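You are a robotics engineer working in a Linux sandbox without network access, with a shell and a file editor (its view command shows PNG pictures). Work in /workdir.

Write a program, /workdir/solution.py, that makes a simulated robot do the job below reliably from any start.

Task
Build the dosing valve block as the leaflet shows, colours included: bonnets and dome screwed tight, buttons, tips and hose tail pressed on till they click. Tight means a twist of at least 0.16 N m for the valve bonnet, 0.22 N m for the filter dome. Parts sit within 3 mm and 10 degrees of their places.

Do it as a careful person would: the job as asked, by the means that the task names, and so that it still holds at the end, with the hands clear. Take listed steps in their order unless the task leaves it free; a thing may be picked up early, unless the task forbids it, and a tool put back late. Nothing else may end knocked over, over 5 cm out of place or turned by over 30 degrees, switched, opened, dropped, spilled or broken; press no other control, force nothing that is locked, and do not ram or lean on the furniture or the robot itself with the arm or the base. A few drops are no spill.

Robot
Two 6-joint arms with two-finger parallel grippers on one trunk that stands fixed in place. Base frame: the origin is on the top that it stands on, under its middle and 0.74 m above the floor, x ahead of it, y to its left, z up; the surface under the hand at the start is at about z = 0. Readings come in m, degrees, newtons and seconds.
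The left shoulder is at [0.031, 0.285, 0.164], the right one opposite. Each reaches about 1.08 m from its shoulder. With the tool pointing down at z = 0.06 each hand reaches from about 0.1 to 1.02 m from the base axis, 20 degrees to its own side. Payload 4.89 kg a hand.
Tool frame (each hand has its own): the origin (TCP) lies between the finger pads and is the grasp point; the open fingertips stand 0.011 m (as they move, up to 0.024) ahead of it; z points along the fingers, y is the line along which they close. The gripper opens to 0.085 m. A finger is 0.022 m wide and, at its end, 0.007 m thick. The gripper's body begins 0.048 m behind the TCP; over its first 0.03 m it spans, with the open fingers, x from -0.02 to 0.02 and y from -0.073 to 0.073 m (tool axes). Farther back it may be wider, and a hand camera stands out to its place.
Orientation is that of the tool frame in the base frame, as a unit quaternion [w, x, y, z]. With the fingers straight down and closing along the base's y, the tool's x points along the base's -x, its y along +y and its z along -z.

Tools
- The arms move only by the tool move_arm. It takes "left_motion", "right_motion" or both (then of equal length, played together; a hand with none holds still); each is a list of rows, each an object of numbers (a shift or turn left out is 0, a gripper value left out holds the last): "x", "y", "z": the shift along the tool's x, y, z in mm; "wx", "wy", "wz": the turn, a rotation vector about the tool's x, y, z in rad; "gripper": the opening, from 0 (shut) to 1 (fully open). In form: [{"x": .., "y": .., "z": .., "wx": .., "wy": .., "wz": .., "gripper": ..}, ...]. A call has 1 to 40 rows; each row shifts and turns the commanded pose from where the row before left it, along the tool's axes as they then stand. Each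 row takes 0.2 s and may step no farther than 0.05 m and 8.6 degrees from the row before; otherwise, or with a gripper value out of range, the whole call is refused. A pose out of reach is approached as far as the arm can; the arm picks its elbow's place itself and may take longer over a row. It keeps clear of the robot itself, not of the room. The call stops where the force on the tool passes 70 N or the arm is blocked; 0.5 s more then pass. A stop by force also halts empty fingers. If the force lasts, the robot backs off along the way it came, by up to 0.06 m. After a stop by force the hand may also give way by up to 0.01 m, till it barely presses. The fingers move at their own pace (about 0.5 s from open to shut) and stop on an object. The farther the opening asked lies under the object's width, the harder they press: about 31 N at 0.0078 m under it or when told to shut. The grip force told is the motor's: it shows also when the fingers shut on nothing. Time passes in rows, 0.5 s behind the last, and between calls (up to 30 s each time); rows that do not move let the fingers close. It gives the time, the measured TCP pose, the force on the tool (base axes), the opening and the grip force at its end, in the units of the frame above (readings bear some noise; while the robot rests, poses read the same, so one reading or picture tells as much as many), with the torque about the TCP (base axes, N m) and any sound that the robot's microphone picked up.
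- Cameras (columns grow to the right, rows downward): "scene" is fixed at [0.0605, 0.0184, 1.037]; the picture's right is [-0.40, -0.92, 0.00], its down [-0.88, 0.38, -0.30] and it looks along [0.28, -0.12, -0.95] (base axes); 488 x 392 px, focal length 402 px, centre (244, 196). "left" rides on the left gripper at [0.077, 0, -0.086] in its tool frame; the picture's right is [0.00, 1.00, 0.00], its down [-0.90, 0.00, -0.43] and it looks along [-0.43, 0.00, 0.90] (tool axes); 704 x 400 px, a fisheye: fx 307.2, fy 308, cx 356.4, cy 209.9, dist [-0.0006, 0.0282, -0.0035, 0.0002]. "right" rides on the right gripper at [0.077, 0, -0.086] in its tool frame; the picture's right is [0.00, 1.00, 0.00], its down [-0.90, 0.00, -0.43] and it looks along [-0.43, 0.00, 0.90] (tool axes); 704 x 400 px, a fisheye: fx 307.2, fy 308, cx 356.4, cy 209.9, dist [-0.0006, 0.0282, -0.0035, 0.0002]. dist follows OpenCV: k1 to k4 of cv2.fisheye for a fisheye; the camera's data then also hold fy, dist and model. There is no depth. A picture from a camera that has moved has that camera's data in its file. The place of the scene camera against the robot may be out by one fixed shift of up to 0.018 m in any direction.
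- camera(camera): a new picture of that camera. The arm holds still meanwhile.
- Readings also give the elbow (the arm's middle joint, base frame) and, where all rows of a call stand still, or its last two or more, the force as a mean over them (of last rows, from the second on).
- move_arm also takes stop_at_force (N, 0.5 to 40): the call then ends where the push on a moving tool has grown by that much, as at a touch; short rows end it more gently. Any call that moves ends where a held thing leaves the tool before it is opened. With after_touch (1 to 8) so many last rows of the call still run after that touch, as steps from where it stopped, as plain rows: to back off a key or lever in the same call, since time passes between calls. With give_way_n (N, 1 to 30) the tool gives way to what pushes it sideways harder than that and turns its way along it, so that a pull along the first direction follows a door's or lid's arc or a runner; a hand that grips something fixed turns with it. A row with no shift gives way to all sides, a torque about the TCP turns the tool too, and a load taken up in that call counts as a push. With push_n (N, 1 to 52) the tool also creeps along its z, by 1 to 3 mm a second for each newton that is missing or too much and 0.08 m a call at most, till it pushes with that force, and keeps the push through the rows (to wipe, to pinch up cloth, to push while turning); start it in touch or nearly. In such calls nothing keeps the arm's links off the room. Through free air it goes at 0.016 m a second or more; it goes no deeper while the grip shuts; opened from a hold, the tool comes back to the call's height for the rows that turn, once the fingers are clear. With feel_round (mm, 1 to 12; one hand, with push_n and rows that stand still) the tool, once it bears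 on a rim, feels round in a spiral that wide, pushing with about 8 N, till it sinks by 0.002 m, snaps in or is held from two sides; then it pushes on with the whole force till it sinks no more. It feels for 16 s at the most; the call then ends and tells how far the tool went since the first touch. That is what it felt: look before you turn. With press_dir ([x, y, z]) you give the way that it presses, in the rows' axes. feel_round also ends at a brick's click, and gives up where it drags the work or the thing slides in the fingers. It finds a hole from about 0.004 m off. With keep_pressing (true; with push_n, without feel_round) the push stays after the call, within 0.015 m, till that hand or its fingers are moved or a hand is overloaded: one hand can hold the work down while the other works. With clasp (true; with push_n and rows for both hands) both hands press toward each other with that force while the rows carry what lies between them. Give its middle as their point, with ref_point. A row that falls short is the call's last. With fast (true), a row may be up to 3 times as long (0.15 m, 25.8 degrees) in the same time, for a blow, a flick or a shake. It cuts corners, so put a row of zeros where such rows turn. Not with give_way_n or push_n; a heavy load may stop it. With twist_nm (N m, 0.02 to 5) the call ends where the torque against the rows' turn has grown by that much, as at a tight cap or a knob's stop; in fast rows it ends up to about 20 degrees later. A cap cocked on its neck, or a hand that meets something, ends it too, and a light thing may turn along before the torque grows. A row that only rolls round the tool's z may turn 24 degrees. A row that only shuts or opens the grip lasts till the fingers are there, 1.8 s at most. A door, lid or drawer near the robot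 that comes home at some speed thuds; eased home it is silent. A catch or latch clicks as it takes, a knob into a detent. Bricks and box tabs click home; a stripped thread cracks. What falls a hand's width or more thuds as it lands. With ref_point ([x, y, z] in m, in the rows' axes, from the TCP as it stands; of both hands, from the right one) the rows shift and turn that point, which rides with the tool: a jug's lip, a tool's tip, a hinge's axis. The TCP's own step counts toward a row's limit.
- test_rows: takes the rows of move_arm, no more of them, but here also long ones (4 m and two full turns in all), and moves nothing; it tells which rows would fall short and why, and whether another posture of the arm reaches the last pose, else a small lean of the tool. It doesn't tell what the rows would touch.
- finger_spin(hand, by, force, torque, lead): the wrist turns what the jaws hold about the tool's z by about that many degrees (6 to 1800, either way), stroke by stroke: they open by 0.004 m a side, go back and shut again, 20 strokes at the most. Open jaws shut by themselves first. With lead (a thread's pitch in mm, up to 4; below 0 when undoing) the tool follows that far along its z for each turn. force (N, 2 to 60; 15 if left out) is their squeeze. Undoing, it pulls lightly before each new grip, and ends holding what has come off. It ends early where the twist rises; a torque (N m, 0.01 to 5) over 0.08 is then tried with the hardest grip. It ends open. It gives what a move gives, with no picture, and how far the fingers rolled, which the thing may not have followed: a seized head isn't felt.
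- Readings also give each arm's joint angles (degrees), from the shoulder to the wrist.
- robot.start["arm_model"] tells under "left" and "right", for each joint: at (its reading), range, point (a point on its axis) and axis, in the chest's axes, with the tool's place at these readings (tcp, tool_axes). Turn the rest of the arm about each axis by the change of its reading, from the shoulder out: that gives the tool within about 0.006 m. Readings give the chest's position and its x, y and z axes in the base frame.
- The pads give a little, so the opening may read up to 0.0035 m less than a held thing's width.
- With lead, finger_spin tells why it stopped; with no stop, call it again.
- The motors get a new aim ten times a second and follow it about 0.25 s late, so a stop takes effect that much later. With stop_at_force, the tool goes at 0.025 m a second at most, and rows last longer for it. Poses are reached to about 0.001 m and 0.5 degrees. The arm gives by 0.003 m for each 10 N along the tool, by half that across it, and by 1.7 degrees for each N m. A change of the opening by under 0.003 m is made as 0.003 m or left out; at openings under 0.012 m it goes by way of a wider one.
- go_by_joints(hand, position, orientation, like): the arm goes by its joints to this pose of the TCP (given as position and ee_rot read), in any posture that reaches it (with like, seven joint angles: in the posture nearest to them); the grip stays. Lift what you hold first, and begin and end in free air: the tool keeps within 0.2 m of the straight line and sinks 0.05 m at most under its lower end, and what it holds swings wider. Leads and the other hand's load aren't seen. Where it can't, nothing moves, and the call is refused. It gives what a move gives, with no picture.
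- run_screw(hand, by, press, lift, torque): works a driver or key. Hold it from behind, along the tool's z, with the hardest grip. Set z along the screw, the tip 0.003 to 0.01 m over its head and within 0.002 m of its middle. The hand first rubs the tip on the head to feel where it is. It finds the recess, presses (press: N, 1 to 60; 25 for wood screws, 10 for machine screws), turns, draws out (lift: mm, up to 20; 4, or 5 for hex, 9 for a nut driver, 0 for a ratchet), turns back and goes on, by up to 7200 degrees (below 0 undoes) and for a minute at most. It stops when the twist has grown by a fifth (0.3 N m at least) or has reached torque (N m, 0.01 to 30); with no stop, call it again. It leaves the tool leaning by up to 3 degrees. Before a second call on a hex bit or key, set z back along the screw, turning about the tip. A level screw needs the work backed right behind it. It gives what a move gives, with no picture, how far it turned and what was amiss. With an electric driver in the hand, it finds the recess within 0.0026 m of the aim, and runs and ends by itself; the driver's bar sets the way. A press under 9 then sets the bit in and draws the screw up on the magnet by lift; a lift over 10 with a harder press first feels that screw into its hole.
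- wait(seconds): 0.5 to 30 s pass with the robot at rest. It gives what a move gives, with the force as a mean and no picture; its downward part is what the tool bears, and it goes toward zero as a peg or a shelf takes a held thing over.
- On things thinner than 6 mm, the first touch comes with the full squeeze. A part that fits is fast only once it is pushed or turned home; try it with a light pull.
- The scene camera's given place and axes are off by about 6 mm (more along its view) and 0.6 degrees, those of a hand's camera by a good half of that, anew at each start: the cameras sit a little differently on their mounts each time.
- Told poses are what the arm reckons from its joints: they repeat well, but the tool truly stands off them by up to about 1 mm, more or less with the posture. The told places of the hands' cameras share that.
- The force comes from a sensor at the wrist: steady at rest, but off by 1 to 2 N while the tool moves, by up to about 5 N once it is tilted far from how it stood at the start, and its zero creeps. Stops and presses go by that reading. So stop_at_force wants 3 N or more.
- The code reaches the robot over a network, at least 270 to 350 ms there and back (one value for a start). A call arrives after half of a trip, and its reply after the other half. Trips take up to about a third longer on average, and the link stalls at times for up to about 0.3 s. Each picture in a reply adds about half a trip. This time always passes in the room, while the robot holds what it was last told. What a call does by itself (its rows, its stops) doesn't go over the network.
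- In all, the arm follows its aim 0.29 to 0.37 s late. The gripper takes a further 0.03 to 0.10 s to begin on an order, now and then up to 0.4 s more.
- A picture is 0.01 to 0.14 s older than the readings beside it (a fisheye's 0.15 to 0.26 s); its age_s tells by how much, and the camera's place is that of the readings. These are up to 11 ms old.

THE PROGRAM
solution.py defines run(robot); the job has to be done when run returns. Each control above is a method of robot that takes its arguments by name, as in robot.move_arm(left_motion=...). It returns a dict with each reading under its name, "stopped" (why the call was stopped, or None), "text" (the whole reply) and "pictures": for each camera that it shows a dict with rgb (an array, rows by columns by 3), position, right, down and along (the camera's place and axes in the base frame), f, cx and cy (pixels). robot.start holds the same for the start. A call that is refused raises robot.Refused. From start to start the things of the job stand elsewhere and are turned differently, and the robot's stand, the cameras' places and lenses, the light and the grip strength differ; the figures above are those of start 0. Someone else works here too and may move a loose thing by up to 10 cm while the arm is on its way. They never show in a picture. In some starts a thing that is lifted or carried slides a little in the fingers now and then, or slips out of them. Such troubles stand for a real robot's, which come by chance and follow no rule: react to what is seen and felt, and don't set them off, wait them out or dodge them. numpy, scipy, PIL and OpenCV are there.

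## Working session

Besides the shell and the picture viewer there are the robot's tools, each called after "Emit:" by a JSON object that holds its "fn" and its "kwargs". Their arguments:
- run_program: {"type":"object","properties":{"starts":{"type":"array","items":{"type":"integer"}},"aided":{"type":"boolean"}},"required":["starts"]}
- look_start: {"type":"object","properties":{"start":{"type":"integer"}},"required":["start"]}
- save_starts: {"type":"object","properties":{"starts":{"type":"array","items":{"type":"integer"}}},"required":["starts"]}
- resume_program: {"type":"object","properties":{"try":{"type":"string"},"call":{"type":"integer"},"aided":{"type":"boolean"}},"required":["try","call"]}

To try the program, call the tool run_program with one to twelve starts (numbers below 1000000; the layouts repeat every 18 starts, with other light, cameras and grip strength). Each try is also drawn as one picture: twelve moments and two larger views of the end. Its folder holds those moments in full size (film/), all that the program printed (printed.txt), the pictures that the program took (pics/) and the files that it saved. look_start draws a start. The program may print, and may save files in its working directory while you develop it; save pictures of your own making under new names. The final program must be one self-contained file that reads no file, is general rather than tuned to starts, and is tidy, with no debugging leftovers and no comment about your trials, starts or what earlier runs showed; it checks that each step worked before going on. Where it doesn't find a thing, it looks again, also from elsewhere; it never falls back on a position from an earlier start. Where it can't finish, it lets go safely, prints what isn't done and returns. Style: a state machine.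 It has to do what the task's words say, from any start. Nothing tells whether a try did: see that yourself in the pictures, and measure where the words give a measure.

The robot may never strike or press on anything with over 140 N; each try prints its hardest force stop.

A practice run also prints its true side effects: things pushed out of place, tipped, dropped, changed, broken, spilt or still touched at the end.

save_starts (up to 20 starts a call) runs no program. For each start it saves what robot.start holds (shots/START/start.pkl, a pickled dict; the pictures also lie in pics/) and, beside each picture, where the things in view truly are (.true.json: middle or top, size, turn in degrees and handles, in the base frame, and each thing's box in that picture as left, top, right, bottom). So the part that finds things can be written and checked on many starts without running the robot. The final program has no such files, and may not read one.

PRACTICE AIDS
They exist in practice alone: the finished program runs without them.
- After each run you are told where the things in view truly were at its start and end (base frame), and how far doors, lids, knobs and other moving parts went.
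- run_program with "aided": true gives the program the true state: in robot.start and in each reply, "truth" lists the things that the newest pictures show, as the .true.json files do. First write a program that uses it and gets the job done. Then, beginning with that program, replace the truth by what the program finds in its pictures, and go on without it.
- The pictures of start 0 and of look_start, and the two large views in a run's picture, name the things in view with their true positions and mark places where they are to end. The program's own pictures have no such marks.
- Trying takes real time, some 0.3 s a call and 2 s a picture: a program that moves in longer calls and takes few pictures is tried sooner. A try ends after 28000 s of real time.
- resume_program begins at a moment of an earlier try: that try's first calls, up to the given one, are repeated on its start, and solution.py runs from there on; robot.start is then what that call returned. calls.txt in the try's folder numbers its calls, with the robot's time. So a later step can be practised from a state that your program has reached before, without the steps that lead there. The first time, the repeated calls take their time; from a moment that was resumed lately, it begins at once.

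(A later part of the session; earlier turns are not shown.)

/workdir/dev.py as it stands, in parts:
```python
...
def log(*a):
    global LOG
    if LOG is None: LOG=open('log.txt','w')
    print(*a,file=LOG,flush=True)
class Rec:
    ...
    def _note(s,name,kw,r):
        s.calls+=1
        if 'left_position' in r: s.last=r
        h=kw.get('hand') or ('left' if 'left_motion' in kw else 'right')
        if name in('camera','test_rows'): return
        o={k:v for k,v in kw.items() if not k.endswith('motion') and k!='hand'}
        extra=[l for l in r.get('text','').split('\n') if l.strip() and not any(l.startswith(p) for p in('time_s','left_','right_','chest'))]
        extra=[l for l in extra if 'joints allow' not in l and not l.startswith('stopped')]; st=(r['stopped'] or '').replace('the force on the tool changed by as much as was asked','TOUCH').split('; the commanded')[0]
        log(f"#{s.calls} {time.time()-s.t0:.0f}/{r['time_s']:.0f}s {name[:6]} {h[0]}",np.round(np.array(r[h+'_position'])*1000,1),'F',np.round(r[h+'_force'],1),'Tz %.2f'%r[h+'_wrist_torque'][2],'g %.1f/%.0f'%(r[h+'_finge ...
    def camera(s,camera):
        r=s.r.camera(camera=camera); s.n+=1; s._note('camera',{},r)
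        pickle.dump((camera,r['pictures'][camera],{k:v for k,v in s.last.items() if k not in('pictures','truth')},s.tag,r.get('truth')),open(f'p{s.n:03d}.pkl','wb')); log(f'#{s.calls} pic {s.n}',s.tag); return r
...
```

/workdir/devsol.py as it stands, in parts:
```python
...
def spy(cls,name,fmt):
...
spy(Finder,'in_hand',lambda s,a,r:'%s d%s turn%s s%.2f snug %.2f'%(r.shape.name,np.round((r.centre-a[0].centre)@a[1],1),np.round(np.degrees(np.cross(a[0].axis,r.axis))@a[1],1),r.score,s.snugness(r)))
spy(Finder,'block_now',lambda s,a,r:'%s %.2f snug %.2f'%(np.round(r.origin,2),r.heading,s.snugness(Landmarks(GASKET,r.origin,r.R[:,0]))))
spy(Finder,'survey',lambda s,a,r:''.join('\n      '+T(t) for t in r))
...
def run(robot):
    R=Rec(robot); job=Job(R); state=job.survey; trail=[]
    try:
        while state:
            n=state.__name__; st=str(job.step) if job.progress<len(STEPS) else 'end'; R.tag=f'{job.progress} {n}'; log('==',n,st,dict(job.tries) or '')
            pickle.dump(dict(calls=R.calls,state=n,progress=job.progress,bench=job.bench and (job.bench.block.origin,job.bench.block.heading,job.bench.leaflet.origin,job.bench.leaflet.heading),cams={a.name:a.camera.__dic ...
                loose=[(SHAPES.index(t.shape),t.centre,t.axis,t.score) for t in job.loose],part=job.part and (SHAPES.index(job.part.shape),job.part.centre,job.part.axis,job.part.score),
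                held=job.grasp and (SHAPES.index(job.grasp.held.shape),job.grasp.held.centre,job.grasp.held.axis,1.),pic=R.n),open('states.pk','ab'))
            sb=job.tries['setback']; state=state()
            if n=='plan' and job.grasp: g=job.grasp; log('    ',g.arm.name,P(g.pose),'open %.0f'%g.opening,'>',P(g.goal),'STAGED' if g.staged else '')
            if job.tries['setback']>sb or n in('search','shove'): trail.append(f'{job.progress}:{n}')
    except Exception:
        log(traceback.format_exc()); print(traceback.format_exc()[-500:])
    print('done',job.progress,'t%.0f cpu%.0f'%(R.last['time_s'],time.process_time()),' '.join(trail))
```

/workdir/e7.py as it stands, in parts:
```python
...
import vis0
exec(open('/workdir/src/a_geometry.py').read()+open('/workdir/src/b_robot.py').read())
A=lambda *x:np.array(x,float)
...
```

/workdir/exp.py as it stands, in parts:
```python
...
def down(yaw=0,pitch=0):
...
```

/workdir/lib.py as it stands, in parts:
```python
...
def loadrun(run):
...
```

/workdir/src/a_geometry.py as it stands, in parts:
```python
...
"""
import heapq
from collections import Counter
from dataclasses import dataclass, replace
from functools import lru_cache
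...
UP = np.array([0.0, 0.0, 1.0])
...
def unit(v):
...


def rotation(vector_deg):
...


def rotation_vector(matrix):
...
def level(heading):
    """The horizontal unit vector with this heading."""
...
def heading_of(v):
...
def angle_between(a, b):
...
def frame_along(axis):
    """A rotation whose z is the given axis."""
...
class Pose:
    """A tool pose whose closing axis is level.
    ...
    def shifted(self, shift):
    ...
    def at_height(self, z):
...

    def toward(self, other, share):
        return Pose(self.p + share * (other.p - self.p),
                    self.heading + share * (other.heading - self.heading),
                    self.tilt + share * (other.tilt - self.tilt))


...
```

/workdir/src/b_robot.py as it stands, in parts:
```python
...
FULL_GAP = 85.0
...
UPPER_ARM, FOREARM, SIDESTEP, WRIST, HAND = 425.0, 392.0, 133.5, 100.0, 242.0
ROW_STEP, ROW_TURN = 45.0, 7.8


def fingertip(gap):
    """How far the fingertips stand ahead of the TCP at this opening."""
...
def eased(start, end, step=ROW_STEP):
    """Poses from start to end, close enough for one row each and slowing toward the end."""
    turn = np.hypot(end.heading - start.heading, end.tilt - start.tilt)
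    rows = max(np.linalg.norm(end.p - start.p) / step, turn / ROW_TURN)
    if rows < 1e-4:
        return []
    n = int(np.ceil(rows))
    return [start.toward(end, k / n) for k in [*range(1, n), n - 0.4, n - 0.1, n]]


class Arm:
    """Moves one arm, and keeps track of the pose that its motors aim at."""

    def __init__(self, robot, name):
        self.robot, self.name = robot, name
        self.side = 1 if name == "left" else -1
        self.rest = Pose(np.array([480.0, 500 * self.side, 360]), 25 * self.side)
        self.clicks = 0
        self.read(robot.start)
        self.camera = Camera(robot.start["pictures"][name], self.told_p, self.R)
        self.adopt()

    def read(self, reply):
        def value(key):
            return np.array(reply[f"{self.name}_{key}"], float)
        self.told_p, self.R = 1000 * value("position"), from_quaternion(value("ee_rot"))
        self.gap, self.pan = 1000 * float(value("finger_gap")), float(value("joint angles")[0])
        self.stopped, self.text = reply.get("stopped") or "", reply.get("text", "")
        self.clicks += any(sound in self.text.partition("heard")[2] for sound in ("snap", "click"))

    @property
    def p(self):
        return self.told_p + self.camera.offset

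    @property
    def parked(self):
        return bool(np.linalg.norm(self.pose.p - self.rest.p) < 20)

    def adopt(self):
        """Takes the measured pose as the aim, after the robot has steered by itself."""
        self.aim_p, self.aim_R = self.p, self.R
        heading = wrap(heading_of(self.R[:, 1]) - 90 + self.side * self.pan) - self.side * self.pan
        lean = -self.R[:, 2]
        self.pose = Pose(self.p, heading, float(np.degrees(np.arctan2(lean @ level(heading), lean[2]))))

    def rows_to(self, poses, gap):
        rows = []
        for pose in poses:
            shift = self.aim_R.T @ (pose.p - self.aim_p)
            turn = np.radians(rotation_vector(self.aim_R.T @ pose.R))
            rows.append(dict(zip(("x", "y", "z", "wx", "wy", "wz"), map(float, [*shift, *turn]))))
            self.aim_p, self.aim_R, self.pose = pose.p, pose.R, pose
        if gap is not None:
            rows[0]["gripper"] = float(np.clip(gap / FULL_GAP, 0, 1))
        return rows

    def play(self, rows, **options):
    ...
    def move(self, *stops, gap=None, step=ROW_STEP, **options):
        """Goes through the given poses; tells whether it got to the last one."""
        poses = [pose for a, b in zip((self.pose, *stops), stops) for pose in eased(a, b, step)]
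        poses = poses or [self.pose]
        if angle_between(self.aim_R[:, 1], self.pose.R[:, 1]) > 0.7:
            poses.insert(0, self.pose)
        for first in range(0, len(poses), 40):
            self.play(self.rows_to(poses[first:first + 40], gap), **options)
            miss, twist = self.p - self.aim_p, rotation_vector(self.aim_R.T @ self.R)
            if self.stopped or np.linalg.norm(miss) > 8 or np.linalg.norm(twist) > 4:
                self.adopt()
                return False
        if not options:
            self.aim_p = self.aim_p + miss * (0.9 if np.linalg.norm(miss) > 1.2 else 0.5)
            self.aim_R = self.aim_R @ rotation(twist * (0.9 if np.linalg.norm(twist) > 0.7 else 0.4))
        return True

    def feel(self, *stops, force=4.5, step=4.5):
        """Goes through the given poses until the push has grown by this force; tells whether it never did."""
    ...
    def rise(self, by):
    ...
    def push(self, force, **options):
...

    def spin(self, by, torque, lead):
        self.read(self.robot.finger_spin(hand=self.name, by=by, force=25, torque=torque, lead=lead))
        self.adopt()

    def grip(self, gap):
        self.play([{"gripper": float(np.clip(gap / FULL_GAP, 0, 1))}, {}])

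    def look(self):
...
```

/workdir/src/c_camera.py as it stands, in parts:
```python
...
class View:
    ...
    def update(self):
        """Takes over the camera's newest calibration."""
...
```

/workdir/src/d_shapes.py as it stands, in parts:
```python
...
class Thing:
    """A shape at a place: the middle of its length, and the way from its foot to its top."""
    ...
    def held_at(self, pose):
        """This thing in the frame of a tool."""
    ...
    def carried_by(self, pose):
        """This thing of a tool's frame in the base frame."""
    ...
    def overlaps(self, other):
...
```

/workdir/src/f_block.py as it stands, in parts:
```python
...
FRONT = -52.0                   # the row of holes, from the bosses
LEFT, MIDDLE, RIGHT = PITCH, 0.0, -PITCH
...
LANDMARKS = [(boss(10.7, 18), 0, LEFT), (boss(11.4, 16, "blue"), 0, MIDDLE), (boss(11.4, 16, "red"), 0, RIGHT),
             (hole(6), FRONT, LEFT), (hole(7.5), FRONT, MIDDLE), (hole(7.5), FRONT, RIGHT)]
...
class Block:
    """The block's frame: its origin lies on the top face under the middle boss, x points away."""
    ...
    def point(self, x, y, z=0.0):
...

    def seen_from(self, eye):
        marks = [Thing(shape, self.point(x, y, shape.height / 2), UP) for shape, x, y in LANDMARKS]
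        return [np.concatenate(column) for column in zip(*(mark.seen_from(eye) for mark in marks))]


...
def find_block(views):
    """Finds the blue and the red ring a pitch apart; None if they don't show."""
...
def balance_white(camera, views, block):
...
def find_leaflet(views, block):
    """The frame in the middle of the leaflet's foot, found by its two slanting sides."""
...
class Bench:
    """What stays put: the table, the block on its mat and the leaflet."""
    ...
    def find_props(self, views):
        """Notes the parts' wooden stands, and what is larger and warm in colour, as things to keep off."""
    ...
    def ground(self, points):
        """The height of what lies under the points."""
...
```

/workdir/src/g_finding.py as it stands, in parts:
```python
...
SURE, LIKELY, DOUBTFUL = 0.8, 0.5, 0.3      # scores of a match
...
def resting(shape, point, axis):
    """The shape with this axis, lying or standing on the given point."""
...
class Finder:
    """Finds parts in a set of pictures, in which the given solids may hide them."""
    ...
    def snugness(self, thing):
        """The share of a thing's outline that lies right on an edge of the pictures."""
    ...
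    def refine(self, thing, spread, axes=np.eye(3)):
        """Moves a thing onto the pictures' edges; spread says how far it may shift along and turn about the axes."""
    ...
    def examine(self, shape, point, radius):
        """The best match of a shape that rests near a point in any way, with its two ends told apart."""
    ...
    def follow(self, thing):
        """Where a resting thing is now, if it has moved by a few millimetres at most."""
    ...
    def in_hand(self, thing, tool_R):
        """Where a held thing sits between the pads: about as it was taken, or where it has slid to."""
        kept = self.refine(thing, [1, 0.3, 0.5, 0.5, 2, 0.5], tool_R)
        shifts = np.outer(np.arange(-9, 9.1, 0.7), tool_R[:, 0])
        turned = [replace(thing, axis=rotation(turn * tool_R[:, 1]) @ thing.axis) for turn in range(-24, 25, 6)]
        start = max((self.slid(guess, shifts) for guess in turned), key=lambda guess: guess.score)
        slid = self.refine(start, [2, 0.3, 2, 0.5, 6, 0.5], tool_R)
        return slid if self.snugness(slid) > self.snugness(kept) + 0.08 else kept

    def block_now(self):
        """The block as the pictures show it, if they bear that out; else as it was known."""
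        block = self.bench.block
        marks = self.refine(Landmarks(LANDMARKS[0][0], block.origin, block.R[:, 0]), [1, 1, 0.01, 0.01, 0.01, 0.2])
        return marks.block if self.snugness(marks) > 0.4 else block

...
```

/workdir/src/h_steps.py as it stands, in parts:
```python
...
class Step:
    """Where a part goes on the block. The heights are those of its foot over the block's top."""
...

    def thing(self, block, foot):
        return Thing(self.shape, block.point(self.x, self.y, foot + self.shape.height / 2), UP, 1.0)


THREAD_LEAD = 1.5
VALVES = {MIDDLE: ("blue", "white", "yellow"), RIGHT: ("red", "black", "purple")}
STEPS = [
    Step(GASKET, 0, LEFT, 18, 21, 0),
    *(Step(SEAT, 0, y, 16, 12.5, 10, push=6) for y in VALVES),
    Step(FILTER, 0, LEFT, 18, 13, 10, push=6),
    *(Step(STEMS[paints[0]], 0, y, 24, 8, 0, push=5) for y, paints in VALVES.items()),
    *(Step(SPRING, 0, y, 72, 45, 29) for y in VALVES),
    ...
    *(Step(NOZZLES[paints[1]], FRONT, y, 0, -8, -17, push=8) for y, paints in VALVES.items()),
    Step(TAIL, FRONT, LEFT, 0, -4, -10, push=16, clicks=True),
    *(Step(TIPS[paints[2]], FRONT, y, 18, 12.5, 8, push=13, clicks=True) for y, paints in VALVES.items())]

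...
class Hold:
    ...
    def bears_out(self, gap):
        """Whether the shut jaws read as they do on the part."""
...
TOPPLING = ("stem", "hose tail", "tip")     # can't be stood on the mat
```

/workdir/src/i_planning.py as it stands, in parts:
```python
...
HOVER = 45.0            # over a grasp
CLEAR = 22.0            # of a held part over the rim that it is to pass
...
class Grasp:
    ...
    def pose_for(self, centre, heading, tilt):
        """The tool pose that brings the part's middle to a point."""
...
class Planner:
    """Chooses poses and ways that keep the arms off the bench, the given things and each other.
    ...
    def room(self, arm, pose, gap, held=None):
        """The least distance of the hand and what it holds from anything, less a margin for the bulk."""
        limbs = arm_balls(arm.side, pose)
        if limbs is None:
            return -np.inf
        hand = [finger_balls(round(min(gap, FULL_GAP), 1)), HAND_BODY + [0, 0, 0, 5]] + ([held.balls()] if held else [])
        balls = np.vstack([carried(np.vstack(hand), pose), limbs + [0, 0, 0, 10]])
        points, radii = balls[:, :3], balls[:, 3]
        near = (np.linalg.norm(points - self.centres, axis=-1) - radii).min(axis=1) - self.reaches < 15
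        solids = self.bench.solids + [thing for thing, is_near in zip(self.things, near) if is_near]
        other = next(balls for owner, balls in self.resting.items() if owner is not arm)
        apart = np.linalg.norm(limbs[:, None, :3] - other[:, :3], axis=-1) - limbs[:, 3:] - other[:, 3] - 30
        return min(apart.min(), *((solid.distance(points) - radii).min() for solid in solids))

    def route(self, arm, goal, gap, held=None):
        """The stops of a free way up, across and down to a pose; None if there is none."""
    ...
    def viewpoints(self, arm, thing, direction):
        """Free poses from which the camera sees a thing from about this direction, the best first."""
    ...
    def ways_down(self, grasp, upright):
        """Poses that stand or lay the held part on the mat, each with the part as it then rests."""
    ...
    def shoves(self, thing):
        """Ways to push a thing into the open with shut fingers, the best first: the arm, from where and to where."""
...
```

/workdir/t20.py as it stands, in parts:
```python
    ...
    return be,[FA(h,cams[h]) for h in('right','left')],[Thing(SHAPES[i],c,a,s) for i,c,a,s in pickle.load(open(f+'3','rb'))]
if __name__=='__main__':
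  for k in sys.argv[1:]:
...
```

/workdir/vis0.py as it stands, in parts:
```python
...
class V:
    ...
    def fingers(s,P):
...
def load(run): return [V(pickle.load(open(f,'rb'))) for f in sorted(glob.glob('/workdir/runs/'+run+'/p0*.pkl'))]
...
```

```bash
cd /workdir && python - <<'E'
import re
def sub(f,a,b,n=1):
    s=open(f).read(); assert s.count(a)>=1,(f,a); assert n!=1 or s.count(a)==1,(f,a,s.count(a)); open(f,'w').write(s.replace(a,b))
# geometry
s=open('src/a_geometry.py').read()
s=re.sub(r'def frame_along.*?\n\n\n','',s,flags=re.S)
s=s.replace("import heapq\n","import heapq\nimport re\n")
s=s.replace('''    def toward(self, other, share):''','''    def turn_to(self, other):
        return float(np.hypot(other.heading - self.heading, other.tilt - self.tilt))

    def toward(self, other, share):''')
open('src/a_geometry.py','w').write(s)
f='src/b_robot.py'
sub(f,'''    turn = np.hypot(end.heading - start.heading, end.tilt - start.tilt)
    rows = max(np.linalg.norm(end.p - start.p) / step, turn / ROW_TURN)''','''    rows = max(np.linalg.norm(end.p - start.p) / step, start.turn_to(end) / ROW_TURN)''')
sub(f,'''        self.clicks = 0
''','''        self.clicks = 0
        self.barred = []        # poses that the robot says it can't reach
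''')
sub(f,'''    def rows_to(self, poses, gap):
        rows = []
        for pose in poses:
            shift = self.aim_R.T @ (pose.p - self.aim_p)
            turn = np.radians(rotation_vector(self.aim_R.T @ pose.R))
            rows.append(dict(zip(("x", "y", "z", "wx", "wy", "wz"), map(float, [*shift, *turn]))))
            self.aim_p, self.aim_R, self.pose = pose.p, pose.R, pose
        if gap is not None:
            rows[0]["gripper"] = float(np.clip(gap / FULL_GAP, 0, 1))
        return rows
''','''    def rows_to(self, poses):
        rows, p, R = [], self.aim_p, self.aim_R
        for pose in poses:
            values = [*R.T @ (pose.p - p), *np.radians(rotation_vector(R.T @ pose.R))]
            rows.append(dict(zip(("x", "y", "z", "wx", "wy", "wz"), map(float, values))))
            p, R = pose.p, pose.R
        return rows

    def reaches(self, *stops):
        """Asks the robot whether it can go through the given poses, and bars the first that it can't."""
        poses = [a.toward(b, share) for a, b in zip((self.pose, *stops), stops)
                 for share in np.linspace(0, 1, 2 + int(a.turn_to(b) / 45))[1:]][:40]
        try:
            text = self.robot.test_rows(**{f"{self.name}_motion": self.rows_to(poses)})["text"]
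        except self.robot.Refused:
            return True
        short = re.search(r"short: rows? (\\d+)", text)
        if short:
            self.barred.append(poses[int(short.group(1)) - 1])
        return not short
''')
sub(f,'''            self.play(self.rows_to(poses[first:first + 40], gap), **options)
''','''            rows = self.rows_to(poses[first:first + 40])
            if gap is not None:
                rows[0].update(opening(gap))
            self.pose = poses[first:first + 40][-1]
            self.aim_p, self.aim_R = self.pose.p, self.pose.R
            self.play(rows, **options)
''')
sub(f,'''        self.play([{"gripper": float(np.clip(gap / FULL_GAP, 0, 1))}, {}])''','''        self.play([opening(gap), {}])''')
sub(f,'''class Arm:''','''def opening(gap):
    return {"gripper": float(np.clip(gap / FULL_GAP, 0, 1))}


class Arm:''')
f='src/i_planning.py'
sub(f,'''        if limbs is None:
            return -np.inf
''','''        if limbs is None or any(np.linalg.norm(bar.p - pose.p) + 2 * bar.turn_to(pose) < 18 for bar in arm.barred):
            return -np.inf
''')
f='src/f_block.py'
sub(f,'''    def seen_from(self, eye):
        marks = [Thing(shape, self.point(x, y, shape.height / 2), UP) for shape, x, y in LANDMARKS]
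        return [np.concatenate(column) for column in zip(*(mark.seen_from(eye) for mark in marks))]
''','''    @property
    def marks(self):
        return [Thing(shape, self.point(x, y, shape.height / 2), UP, 1.0) for shape, x, y in LANDMARKS]

    def seen_from(self, eye):
        return [np.concatenate(column) for column in zip(*(mark.seen_from(eye) for mark in self.marks))]
''')
f='src/g_finding.py'
sub(f,'''        kept = self.refine(thing, [1, 0.3, 0.5, 0.5, 2, 0.5], tool_R)
        shifts = np.outer(np.arange(-9, 9.1, 0.7), tool_R[:, 0])
        turned = [replace(thing, axis=rotation(turn * tool_R[:, 1]) @ thing.axis) for turn in range(-24, 25, 6)]
        start = max((self.slid(guess, shifts) for guess in turned), key=lambda guess: guess.score)
        slid = self.refine(start, [2, 0.3, 2, 0.5, 6, 0.5], tool_R)
''','''        swing = 0.01 if thing.shape is SPRING else 6        # its coils would pass for the ends of a leaning spring
        kept = self.refine(thing, [1, 0.3, 0.5, 0.5, swing / 3, 0.5], tool_R)
        shifts = np.outer(np.arange(-9, 9.1, 0.7), tool_R[:, 0])
        turned = [replace(thing, axis=rotation(k * swing * tool_R[:, 1]) @ thing.axis) for k in range(-4, 5)]
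        start = max((self.slid(guess, shifts) for guess in turned), key=lambda guess: guess.score)
        slid = self.refine(start, [2, 0.3, 2, 0.5, swing, 0.5], tool_R)
''')
sub(f,'''    def block_now(self):''','''    def in_place(self, step):
        """The part of a step as it sits in or over its place; None if it isn't there."""
        rises = np.arange(-2, step.rim - step.home + 2, 0.5)
        seen = self.slid(step.thing(self.bench.block, step.home), np.outer(rises, UP))
        seen = self.refine(seen, [0.3, 0.6, 3, 3, 3, 0.01])
        return seen if seen.score > DOUBTFUL else None

    def block_now(self):''')
f='src/h_steps.py'
sub(f,"FRONT, y, 18, 12.5, 8, push=13","FRONT, y, 18, 15, 8.5, push=15")
sub(f,"Step(TAIL, FRONT, LEFT, 0, -4, -10, push=16","Step(TAIL, FRONT, LEFT, 0, -4, -9, push=16")
E
cat > src/j_job.py <<'E'


# ---------------------------------------------------------------- the job

# Poses (x, y on the arm's own side, z, tilt) from which an arm sees its half of the table.
SWEEP = [(450, 330, 210, -12), (380, 330, 200, 10), (290, 330, 190, 28),
         (290, 110, 190, 28), (380, 110, 200, 10), (450, 110, 210, -12)]
SWEEP_SHIFTS = [(0, 0, 0), (-20, 70, 10), (0, -70, 20)]
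# Poses (x, y, z from the block's origin, heading, tilt) from which a camera is calibrated.
CALIBRATION = [(35, 0, 87, 0, -20), (-10, 0, 77, 0, 0), (-65, 0, 67, 0, 25),
               (-35, 35, 67, -80, 45), (-35, -35, 67, 80, 45)]
PATIENCE = 14           # setbacks in one step


class Job:
    """The state machine. Each state is a method that returns the next one; None ends the job.

    survey > choose > (inspect) > plan > approach > pick > carry > aim > insert > (screw, press) > check > choose ...
    A part that can't be fitted as it lies goes from aim to set_down and is taken anew;
    one that isn't where it was goes to search, and one that can't be taken to shove.
    """

    def __init__(self, robot):
        self.arms = [Arm(robot, "right"), Arm(robot, "left")]
        self.arm = self.arms[0]     # the one at work; the other is parked
        self.bench = None
        self.done = set()           # of the steps
        self.tries = Counter()      # in this step, by kind
        self.loose = []             # the parts on the bench, but for the one that is worked on
        self.mirages = []           # matches that a closer look didn't bear out
        self.part = self.grasp = self.last_seen = None
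        self.fast = False           # whether the part has clicked home or is screwed tight

    def run(self):
        state = self.survey
        while state:
            state = state()

    # ------------------------------------------------------------ what the states share

    @property
    def to_do(self):
        return [step for step in STEPS if step not in self.done]

    @property
    def step(self):
        return self.to_do[0]

    @property
    def fitted(self):
        return [step.thing(self.bench.block, step.home) for step in STEPS if step in self.done]

    @property
    def holding(self):
        return self.grasp is not None and self.grasp.hold.bears_out(self.arm.gap)

    @property
    def held(self):
        return self.grasp.held.carried_by(self.arm)

    def foot(self, thing):
        """The height of a thing's foot over the block's top."""
        return thing.at(0)[2] - self.bench.block.origin[2]

    def missing(self):
        """How many of each shape are still needed and not known to lie anywhere."""
        return Counter(step.shape for step in self.to_do) - Counter(thing.shape for thing in self.loose)

    def planner(self, *more):
        things = self.loose + self.fitted + [thing for thing in more if thing]
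        return Planner(self.bench, self.arms, things, shake=6.0 * self.tries["setback"])

    def finder(self, views, *more):
        screens = [thing for thing in (*self.loose, *self.fitted, *more) if thing.score > LIKELY]
        return Finder(self.bench, views, screens)

    def setback(self, state):
        self.tries["setback"] += 1
        return state if self.tries["setback"] < PATIENCE else self.finish

    def way_to(self, goal, gap, held=None):
        """The stops of a free way to a pose that the arm can follow; None if there is none."""
        for _ in range(4):
            stops = self.planner(self.part).route(self.arm, goal, gap, held)
            if not stops or self.arm.reaches(*stops):
                return stops
        return None

    def travel(self, goal, gap=FULL_GAP):
        """Takes the empty hand to a pose by a free way; tells whether it got there."""
        stops = self.way_to(goal, max(gap, self.arm.gap))
        return bool(stops) and self.arm.move(*stops, gap=gap)

    def park(self):
        arm = self.arm
        if not arm.parked and not (self.bench and self.travel(arm.rest, arm.gap)):
            arm.move(arm.pose.at_height(max(250, arm.pose.p[2])), arm.rest)

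    def use(self, arm):
        if arm is not self.arm:
            self.park()
            self.arm = arm

    def use_arm_near(self, point):
        if self.arm.side * (point[1] + 30) < -150:
            self.use(next(arm for arm in self.arms if arm is not self.arm))

    def look_at(self, thing, directions):
        """Pictures of a thing from about the given directions."""
        views = []
        for direction in directions:
            poses = islice(self.planner(self.part).viewpoints(self.arm, thing, direction), 8)
            if any(self.travel(pose) for pose in poses):
                views.append(self.arm.look())
        return views

    def sweep(self):
        """Pictures of the whole table, from other places each time."""
        shift, views = SWEEP_SHIFTS[self.tries["sweep"] % len(SWEEP_SHIFTS)], []
        self.tries["sweep"] += 1
        for arm in sorted(self.arms, key=lambda arm: arm is not self.arm):
            self.use(arm)
            for x, y, z, tilt in SWEEP:
                pose = Pose((np.array([x, y, z], float) + shift) * [1, arm.side, 1], 0, tilt)
                if self.travel(pose, 0) if self.bench else arm.move(pose, gap=0):
                    views.append(arm.look())
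        return views

    def calibrate(self, arm, block):
        """Calibrates an arm's camera; gives the block as that arm sees it, or None."""
        self.use(arm)
        poses, views = [Pose(block.point(x, y, z), heading, tilt) for x, y, z, heading, tilt in CALIBRATION], []
        arm.move(arm.pose.at_height(max(210, arm.pose.p[2])), poses[0].at_height(210), gap=FULL_GAP)
        for pose in poses:
            arm.move(pose)
            views.append(arm.look())
        block = calibrate(arm.camera, views, block)
        if block:
            balance_white(arm.camera, views, block)
        arm.adopt()
        arm.move(poses[1], poses[1].at_height(210))
        return block

    def let_go(self):
        self.arm.grip(self.grasp.width + 8)
        self.arm.rise(HOVER + 5)
        self.grasp = None

    # ------------------------------------------------------------ states: finding

    def survey(self):
        """Calibrates both cameras on the block, and maps the bench and the parts."""
        if self.tries["sweep"] == len(SWEEP_SHIFTS):
            return self.finish
        self.arms[1].move(self.arms[1].rest)
        views = self.sweep()
        rough = find_block(views)
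        blocks = {arm: rough and self.calibrate(arm, rough) for arm in reversed(self.arms)}
        if not all(blocks.values()):
            return self.survey
        block = blocks[self.arms[0]]
        for arm in self.arms:
            arm.camera.offset = block.origin - blocks[arm].origin
            arm.adopt()
        for view in views:
            view.update()
        self.bench = Bench(block, find_leaflet([view for view in views if view.eye[0] > 300], block))
        self.bench.find_props(views)
        self.loose = Finder(self.bench, views).survey(self.missing(), [])
        self.tries.clear()
        return self.choose

    def choose(self):
        """Takes up the part for the next step."""
        if not self.to_do:
            return self.finish
        candidates = [thing for thing in self.loose if thing.shape is self.step.shape]
        if not candidates:
            return self.search
        self.part = max(candidates, key=lambda thing: min(thing.score, SURE) - thing.lean / 500)
        self.loose.remove(self.part)
        return self.plan if self.part.score > SURE and self.part.lean < 1 else self.inspect

    def inspect(self):
        """Looks at the part from close by and from several sides."""
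        part = self.part
        self.use_arm_near(part.centre)
        front = self.bench.block.heading + 180
        if 25 < part.lean < 155:
            ends = [sign * level(heading_of(part.axis)) for sign in (1, -1)]
            directions = [UP + 0.3 * level(front), *(UP + 1.1 * end for end in ends)]
        else:
            directions = [UP + 0.8 * level(front + turn) for turn in (-50, 50)]
        finder = self.finder(self.look_at(part, directions))
        self.part = seen = finder.examine(part.shape, part.centre, 30)
        if seen and seen.score > LIKELY and finder.snugness(seen) > 0.25 and not any(map(seen.overlaps, self.fitted)):
            self.loose = [thing for thing in self.loose if not (thing.overlaps(seen) and thing.score < seen.score)]
            return self.plan
        self.part, self.last_seen = None, part.centre
        self.mirages.append(replace(part, score=0))
        return self.setback(self.choose)

    def search(self):
        """Looks for the missing parts: around where one was last, and then all over."""
        self.part = None
        if self.last_seen is not None:
            area = Thing(AREA, np.append(self.last_seen[:2], self.bench.ground(self.last_seen) + 10), UP)
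            self.last_seen = None
            self.use_arm_near(area.centre)
            views = self.look_at(area, [UP + 0.5 * level(heading) for heading in (100, 180, -100)])
            mirages = [thing for thing in self.mirages if thing.shape.paint in GREYS and self.tries["search"]]
            self.tries["search"] += 1
            found = self.finder(views).survey(self.missing(), self.loose + self.fitted + mirages)
            self.loose += [thing for thing in found if thing.score > LIKELY]
            return self.choose
        if self.tries["sweep"] == len(SWEEP_SHIFTS):
            return self.finish
        views, self.loose = self.sweep(), []
        self.loose = self.finder(views).survey(self.missing(), self.fitted)
        return self.choose

    # ------------------------------------------------------------ states: taking

    def plan(self):
        self.grasp = self.planner().plan(self.part, self.step)
        return self.approach if self.grasp else self.setback(self.shove)

    def shove(self):
        """Pushes a part that the jaws can't get round into the open."""
        for arm, start, end in islice(self.planner().shoves(self.part), 3):
            self.use(arm)
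            if self.travel(start.shifted(HOVER * UP), 0) and arm.reaches(start, end):
                if arm.feel(start):
                    arm.feel(end, step=3)
                self.part = replace(self.part, centre=self.part.centre + (arm.p - start.p) * [0.75, 0.75, 0])
                arm.rise(HOVER)
                break
        return self.inspect

    def approach(self):
        """Brings the open jaws over the part, and makes sure that it is still there."""
        grasp, self.grasp = self.grasp, None
        self.use(grasp.arm)
        hover, barred = grasp.pose.shifted(HOVER * UP), len(self.arm.barred)
        ahead = (grasp.pose, hover.shifted(2 * HOVER * UP), grasp.goal.shifted(2 * HOVER * UP), grasp.goal)
        if not (self.travel(hover, grasp.opening) and self.arm.reaches(*ahead)):
            return self.plan if barred < len(self.arm.barred) < 100 else self.setback(self.plan)
        finder = self.finder([self.arm.look()])
        seen = finder.follow(self.part)
        if seen.score < LIKELY and finder.snugness(seen) < 0.5:
            return self.setback(self.inspect)
        shift, turn = seen.centre - self.part.centre, angle_between(seen.axis, self.part.axis)
        self.part = seen
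        if np.linalg.norm(shift) > 3 or turn > 6:
            return self.setback(self.plan)
        self.grasp = replace(grasp, pose=grasp.pose.shifted(shift * [1, 1, 0]))
        return self.pick

    def pick(self):
        """Takes the part; a cap that sits on its thread is undone first."""
        arm, grasp = self.arm, self.grasp
        arm.feel(grasp.pose.shifted(30 * UP), grasp.pose)
        if arm.p[2] < grasp.pose.p[2] + 2.5:
            arm.grip(grasp.hold.squeeze)
        if not self.holding:
            self.arm.grip(grasp.opening)
            self.arm.rise(HOVER)
            self.grasp = None
            return self.setback(self.inspect)
        held = self.part.held_at(arm)
        held.centre[1] = -grasp.hold.beside
        held.axis = unit(held.axis * ([0, 1, 0] if grasp.by_the_ends else [1, 0, 1]))
        if self.step.torque and self.part.overlaps(self.step.thing(self.bench.block, self.step.home)):
            arm.spin(-1800, 2 * self.step.torque)
            arm.grip(0)
        grasp.held, self.part = held, None
        arm.rise(HOVER)
        return self.carry

    def carry(self):
        """Takes the part to over its place, or to over the spot where it is to be set down."""
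        grasp, step = self.grasp, self.step
        if not self.holding:
            return self.lost
        goal = grasp.goal.shifted((CLEAR if grasp.staged else CLEAR + step.rim - step.caught) * UP)
        stops = self.way_to(goal, grasp.width, grasp.held)
        arrived = bool(stops) and self.arm.move(*stops, step=30)
        if not self.holding:
            return self.lost
        return self.aim if arrived else self.setback(self.put_aside)

    def lost(self):
        """The part has left the jaws."""
        self.last_seen, self.grasp = self.held.centre, None
        self.arm.rise(20)
        return self.setback(self.search)

    def put_aside(self):
        """Finds a spot on the mat for a held part that can't be fitted as it is held."""
        grasp, planner = replace(self.grasp, pose=self.arm.pose), self.planner()
        for upright in (True, False):
            if not upright or grasp.rights and grasp.held.shape.name not in TOPPLING:
                for goal, _ in planner.ways_down(grasp, upright):
                    self.grasp = replace(grasp, goal=goal, staged=True)
                    return self.carry
        return self.finish

    def set_down(self):
        arm, grasp = self.arm, self.grasp
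        spot = grasp.held.carried_by(grasp.goal)
        tilt = grasp.slant if spot.lean < 45 else grasp.goal.tilt
        axis = Pose(spot.centre, grasp.goal.heading, tilt).R @ grasp.held.axis
        self.part = resting(spot.shape, np.append(spot.centre[:2], self.bench.ground(spot.centre)), axis)
        pose = grasp.pose_for(self.part.centre, grasp.goal.heading, tilt)
        if arm.feel(pose.shifted(5 * UP)):
            arm.feel(pose.shifted(-6 * UP), force=3.5, step=1.5)
        self.let_go()
        return self.inspect

    # ------------------------------------------------------------ states: fitting

    def aim(self):
        """Sees how the part sits in the jaws, and where the block is from here."""
        arm, grasp = self.arm, self.grasp
        view = arm.look()
        seen = Finder(self.bench, [view]).in_hand(self.held, arm.R)
        if seen.score > DOUBTFUL:
            grasp.held = seen.held_at(arm)
        if grasp.staged:
            return self.set_down
        self.bench.block = self.finder([view], replace(self.held, score=1)).block_now()
        return self.insert if grasp.rights else self.setback(self.put_aside)

    def insert(self):
        """Lowers the part into its place until it bears there."""
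        arm, grasp, step = self.arm, self.grasp, self.step

        def at(foot):
            return grasp.pose_for(step.thing(self.bench.block, foot).centre, grasp.goal.heading, grasp.slant)

        def stuck():
            return self.holding and self.foot(self.held) > step.caught + 1

        arm.clicks = 0
        self.tries["insert"] += 1
        if arm.feel(at(step.rim + 12), at(step.rim + 4)):
            arm.feel(at(step.home - 2), step=2.5)
        if stuck() and step.shape is not SPRING:
            arm.push(9, feel_round=3)
        if stuck():
            arm.move(at(step.rim + CLEAR), step=10)
            return self.setback(self.aim if self.tries["insert"] % 2 else self.put_aside)
        if self.holding and step.push and not arm.clicks:
            way = self.foot(self.held) - step.home + step.push / 2
            arm.feel(arm.pose.shifted(-way * UP), force=step.push, step=1.2)
        if self.holding and step.torque:
            return self.screw
        self.let_go()
        self.fast = arm.clicks > 0
        return self.press if step.clicks and not self.fast else self.check

    def screw(self):
        """Takes the cap anew, with the hand right over its thread, and turns it until it is tight."""
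        arm, step, hold = self.arm, self.step, self.grasp.hold
        height = self.foot(self.held) + hold.height - hold.depth + fingertip(hold.width)
        arm.grip(hold.width + 10)
        arm.feel(Pose(self.bench.block.point(step.x, step.y, height), arm.pose.heading))
        arm.grip(0)
        arm.push(8)
        for _ in range(4):
            arm.spin(1500, step.torque)
            self.fast = "torque asked for" in arm.stopped
            if self.fast:
                break
        self.let_go()
        return self.check

    def press(self):
        """Presses the part home from above with shut fingers."""
        arm, step = self.arm, self.step
        top = Pose(self.bench.block.point(step.x, step.y, step.home + step.shape.height + fingertip(0)))
        self.part, arm.clicks = step.thing(self.bench.block, step.caught), 0
        self.tries["press"] += 1
        if self.travel(top.shifted(25 * UP), 0):
            arm.feel(top.shifted(-3 * UP), step=2.5)
            arm.push(24 + 8 * self.tries["press"] if step.clicks else 12)
            arm.rise(30)
        self.fast = self.fast or arm.clicks > 0
        return self.check

    def check(self):
        """Looks whether the part sits where it should; if not, it is pressed or fitted anew."""
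        step, block = self.step, self.bench.block
        self.part = place = step.thing(block, step.home)
        views = self.look_at(place, [UP + 1.1 * level(block.heading + 180 + 40 * (-1) ** k * (k > 0))
                                     for k in range(1 + 2 * bool(self.tries["check"]))])
        self.tries["check"] += 1
        self.part = self.finder(views, *block.marks).in_place(step)
        seated = self.part and self.foot(self.part) < step.home + 2 and self.part.lean < 6
        if seated and (self.fast or not step.torque and (not step.clicks or self.tries["press"] > 1)):
            self.done.add(step)
            self.part, self.fast = None, False
            self.tries.clear()
            return self.choose
        if not seated and len(views) < 2:
            return self.setback(self.check)
        if not self.part:
            self.strike_off_lost(views)
            self.last_seen = place.centre
            return self.setback(self.search)
        return self.setback(self.press if step.push and self.tries["press"] < 3 else self.plan)

    def strike_off_lost(self, views):
        """Takes back the steps whose parts have come out together with the missing one."""
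        for step in [step for step in STEPS[::-1] if step in self.done and step.place == self.step.place]:
            self.done.remove(step)
            if self.finder(views, *self.bench.block.marks).in_place(step):
                self.done.add(step)
                break

    def finish(self):
        """Lets go of what is held, parks the arms and tells what isn't done."""
        if self.holding:
            self.arm.feel(self.arm.pose.at_height(self.bench.table))
            self.let_go()
        self.park()
        if self.to_do:
            print("Not done:", ", ".join(map(str, self.to_do)))


def run(robot):
    Job(robot).run()
E
python - <<'E'
def sub(f,a,b,n=1):
    s=open(f).read(); assert s.count(a)>=1,(f,a); assert n!=1 or s.count(a)==1,(f,a,s.count(a)); open(f,'w').write(s.replace(a,b))
f='/workdir/src/h_steps.py'
sub(f,'''    def thing(self, block, foot):''','''    @property
    def place(self):
        return self.x, self.y

    def thing(self, block, foot):''')
sub(f,"THREAD_LEAD = 1.5\n","")
f='/workdir/src/b_robot.py'
sub(f,"ROW_STEP, ROW_TURN = 45.0, 7.8\n","ROW_STEP, ROW_TURN = 45.0, 7.8\nTHREAD_LEAD = 1.5\n")
sub(f,'''    def spin(self, by, torque, lead):
''','''    def spin(self, by, torque):
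        lead = THREAD_LEAD if by > 0 else -THREAD_LEAD
''')
f='/workdir/devsol.py'
s=open(f).read()
s=s.replace("job.progress<len(STEPS)","job.to_do").replace("job.progress","len(job.done)")
s=s.replace("spy(Finder,'block_now'","""def ip(s,a,r):
    if not r: return str(a[0])+' None'
    return '%s %s lean %.1f s%.2f snug %.2f'%(a[0],np.round(r.centre-a[0].thing(s.bench.block,a[0].home).centre,1),r.lean,r.score,s.snugness(r))
spy(Finder,'in_place',ip)
spy(Finder,'block_now'""")
open(f,'w').write(s)
f='/workdir/dev.py'
sub(f,"        if name in('camera','test_rows'): return\n","        if name=='test_rows' and 'every row' not in r['text']: log(f'#{s.calls} TEST',r['text'][:300])\n        if name in('camera','test_rows'): return\n")
E
cat > t31.py <<'E'
from lib import *
def states(run):
    f=open(f'/workdir/runs/{run}/states.pk','rb'); out=[]
    while True:
        try: out.append(pickle.load(f))
        except EOFError: return out
def setup(run):
    cams,vs=loadrun(run); S=states(run)
    for h,c in cams.items(): c.__dict__.update(S[2]['cams'][h])
    for v in vs: v.__init__(v.camera,pickle.load(open(f'/workdir/runs/{run}/p{v.n:03d}.pkl','rb'))[1],v.told_p,v.gap)
    return cams,{v.n:v for v in vs},S
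def bench_of(s):
    o,h,lo,lh=s['bench']; return Bench(Block(o,h),Block(lo,lh))
if __name__=='__main__':
  for run in sys.argv[1:]:
    cams,V,S=setup(run)
    for s in S:
        if s['state']=='check':
            b=bench_of(s); k=s['progress']; v=V[s['pic']+1]
            for kk in [k]+[j for j in range(k+1,18) if STEPS[j].place==STEPS[k].place][:1]:
                F=Finder(b,[v],[t.thing(b.block,t.home) for t in STEPS[:kk] if STEPS.index(t)<=k]+b.block.marks); st=STEPS[kk]
                r=F.slid(st.thing(b.block,st.home),np.outer(np.arange(-2,st.rim-st.home+2,.5),UP)); r=F.refine(r,[.3,.6,3,3,3,.01])
                print('   ABSENT' if kk>k else '',st,(r.centre-st.thing(b.block,st.home).centre).round(1),'l%.1f s%.2f snug %.2f'%(r.lean,r.score,F.snugness(r)),end='')
            print()
E
export OMP_NUM_THREADS=1 OPENBLAS_NUM_THREADS=1; python t31.py 008_start0 008_start1
```

```text
 gasket (left) [0.  0.1 0. ] l1.7 s1.16 snug 0.59   ABSENT filter (left) [ 0.  -0.2 -2.2] l1.7 s0.01 snug 0.32
 seat (middle) [ 0.   0.3 -0.1] l1.4 s1.12 snug 0.54   ABSENT blue stem (middle) [ 0.   0.1 -1. ] l3.1 s0.00 snug 0.23
 seat (right) [0.  0.1 0.1] l1.7 s1.13 snug 0.64   ABSENT red stem (right) [ 0.  0. -1.] l1.1 s0.00 snug 0.16
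 filter (left) [-0.   0.3  0.2] l1.4 s1.05 snug 0.66   ABSENT dome (left) [ 0.  -0.1 42.3] l0.2 s-0.00 snug 0.23
 blue stem (middle) [ 0.   0.  -0.5] l0.5 s1.16 snug 0.56   ABSENT spring (middle) [ 0.   0.8 19.7] l0.8 s0.07 snug 0.28
 red stem (right) [-0.  -0.5  0.1] l0.3 s1.16 snug 0.62   ABSENT spring (right) [ 0.  0. -2.] l1.3 s0.00 snug 0.23
 spring (middle) [0.  0.1 0.1] l0.7 s1.13 snug 0.60   ABSENT bonnet (middle) [-0.  -0.1 36.4] l1.1 s0.04 snug 0.23
 spring (right) [0.  0.1 0.4] l1.3 s0.76 snug 0.50   ABSENT bonnet (right) [ 0.   0.2 29.8] l1.1 s0.00 snug 0.22
 dome (left) [-0.   0.3 -0.5] l0.3 s0.60 snug 0.36
 bonnet (middle) [0.1 0.  0.4] l0.3 s1.05 snug 0.49   ABSENT blue button (middle) [-0.  -0.2 -2.3] l0.7 s0.00 snug 0.11
 bonnet (right) [0.  0.2 0.3] l0.3 s1.10 snug 0.61   ABSENT red button (right) [ 0.   0.5 -1.8] l2.0 s0.00 snug 0.26
 blue button (middle) [ 0.  -0.2  0.1] l0.7 s1.20 snug 0.53
 red button (right) [-0.  -0.2  0.9] l0.4 s1.10 snug 0.52
 white nozzle (middle) [ 0.  -0.   0.1] l0.6 s1.18 snug 0.70   ABSENT yellow tip (middle) [ 0.  -0.2 -2.7] l0.9 s0.00 snug 0.19
 black nozzle (right) [ 0.  -0.1 -0.2] l1.3 s1.15 snug 0.72   ABSENT purple tip (right) [ 0.  -0.3 -1.8] l0.2 s0.00 snug 0.37
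 hose tail (left) [-0.   0.   0.8] l0.8 s1.17 snug 0.47
 yellow tip (middle) [-0.   0.6  0.5] l1.1 s1.43 snug 0.57
 purple tip (right) [-0.  -0.4 -0.5] l1.1 s1.35 snug 0.48
 gasket (left) [0.  0.4 0. ] l2.0 s1.17 snug 0.63   ABSENT filter (left) [-0.   0.1  1.7] l0.3 s0.01 snug 0.30
 seat (middle) [0.  0.4 0.1] l0.3 s1.03 snug 0.53   ABSENT blue stem (middle) [ 0.   0.2 -0.9] l1.6 s0.00 snug 0.29
 seat (right) [ 0.  -0.4  0.3] l0.8 s1.09 snug 0.64   ABSENT red stem (right) [ 0.  -0.4 -0.8] l2.1 s0.00 snug 0.32
 filter (left) [ 0.   0.1 -0.3] l0.9 s1.06 snug 0.73   ABSENT dome (left) [ 0.   0.1 -2.4] l0.9 s0.00 snug 0.25
 blue stem (middle) [-0.   0.4 -0.1] l0.3 s1.09 snug 0.58   ABSENT spring (middle) [ 0.  -0.5 32.2] l0.9 s0.08 snug 0.23
 red stem (right) [-0.  -0.   0.3] l0.5 s1.12 snug 0.62   ABSENT spring (right) [-0.  -0.1 -2.8] l1.3 s0.00 snug 0.20
 spring (middle) [0.  0.2 1. ] l1.3 s0.80 snug 0.46   ABSENT bonnet (middle) [-0.  -0.3 48.5] l2.6 s0.06 snug 0.26
 spring (right) [-0.   0.3  9.8] l0.8 s-0.00 snug 0.16   ABSENT bonnet (right) [ 0.  -0.  56.1] l0.7 s-0.03 snug 0.10
```

```bash
cd /workdir && cat > ed.py <<'E'
def sub(f,a,b):
    f='/workdir/'+f; s=open(f).read(); assert s.count(a)==1,(f,a,s.count(a)); open(f,'w').write(s.replace(a,b))
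E
python - <<'E'
from ed import sub
f='src/b_robot.py'
sub(f,"and bars the first that it can't.","and bars those that it can't.")
sub(f,'''        short = re.search(r"short: rows? (\\d+)", text)
        if short:
            self.barred.append(poses[int(short.group(1)) - 1])
        return not short
''','''        short = re.findall(r"\\d+", text.partition("fall short:")[2].partition("(")[0])
        self.barred += [poses[int(row) - 1] for row in short]
        return not short

    def bars(self, pose):
        return any(np.linalg.norm(bar.p - pose.p) + 2 * bar.turn_to(pose) < 18 for bar in self.barred)
''')
sub('src/i_planning.py',"any(np.linalg.norm(bar.p - pose.p) + 2 * bar.turn_to(pose) < 18 for bar in arm.barred):","arm.bars(pose):")
sub('src/j_job.py','''        hover, barred = grasp.pose.shifted(HOVER * UP), len(self.arm.barred)
        ahead = (grasp.pose, hover.shifted(2 * HOVER * UP), grasp.goal.shifted(2 * HOVER * UP), grasp.goal)
        if not (self.travel(hover, grasp.opening) and self.arm.reaches(*ahead)):
            return self.plan if barred < len(self.arm.barred) < 100 else self.setback(self.plan)
''','''        if not self.travel(grasp.pose.shifted(HOVER * UP), grasp.opening):
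            return self.setback(self.plan)
        self.arm.reaches(grasp.pose, grasp.pose.at_height(180), grasp.goal.at_height(180), grasp.goal)
        if self.arm.bars(grasp.pose) or self.arm.bars(grasp.goal):
            return self.plan
''')
E
cp devsol.py solution.py; python -c "
from lib import *"
```

```text
(no output)
```

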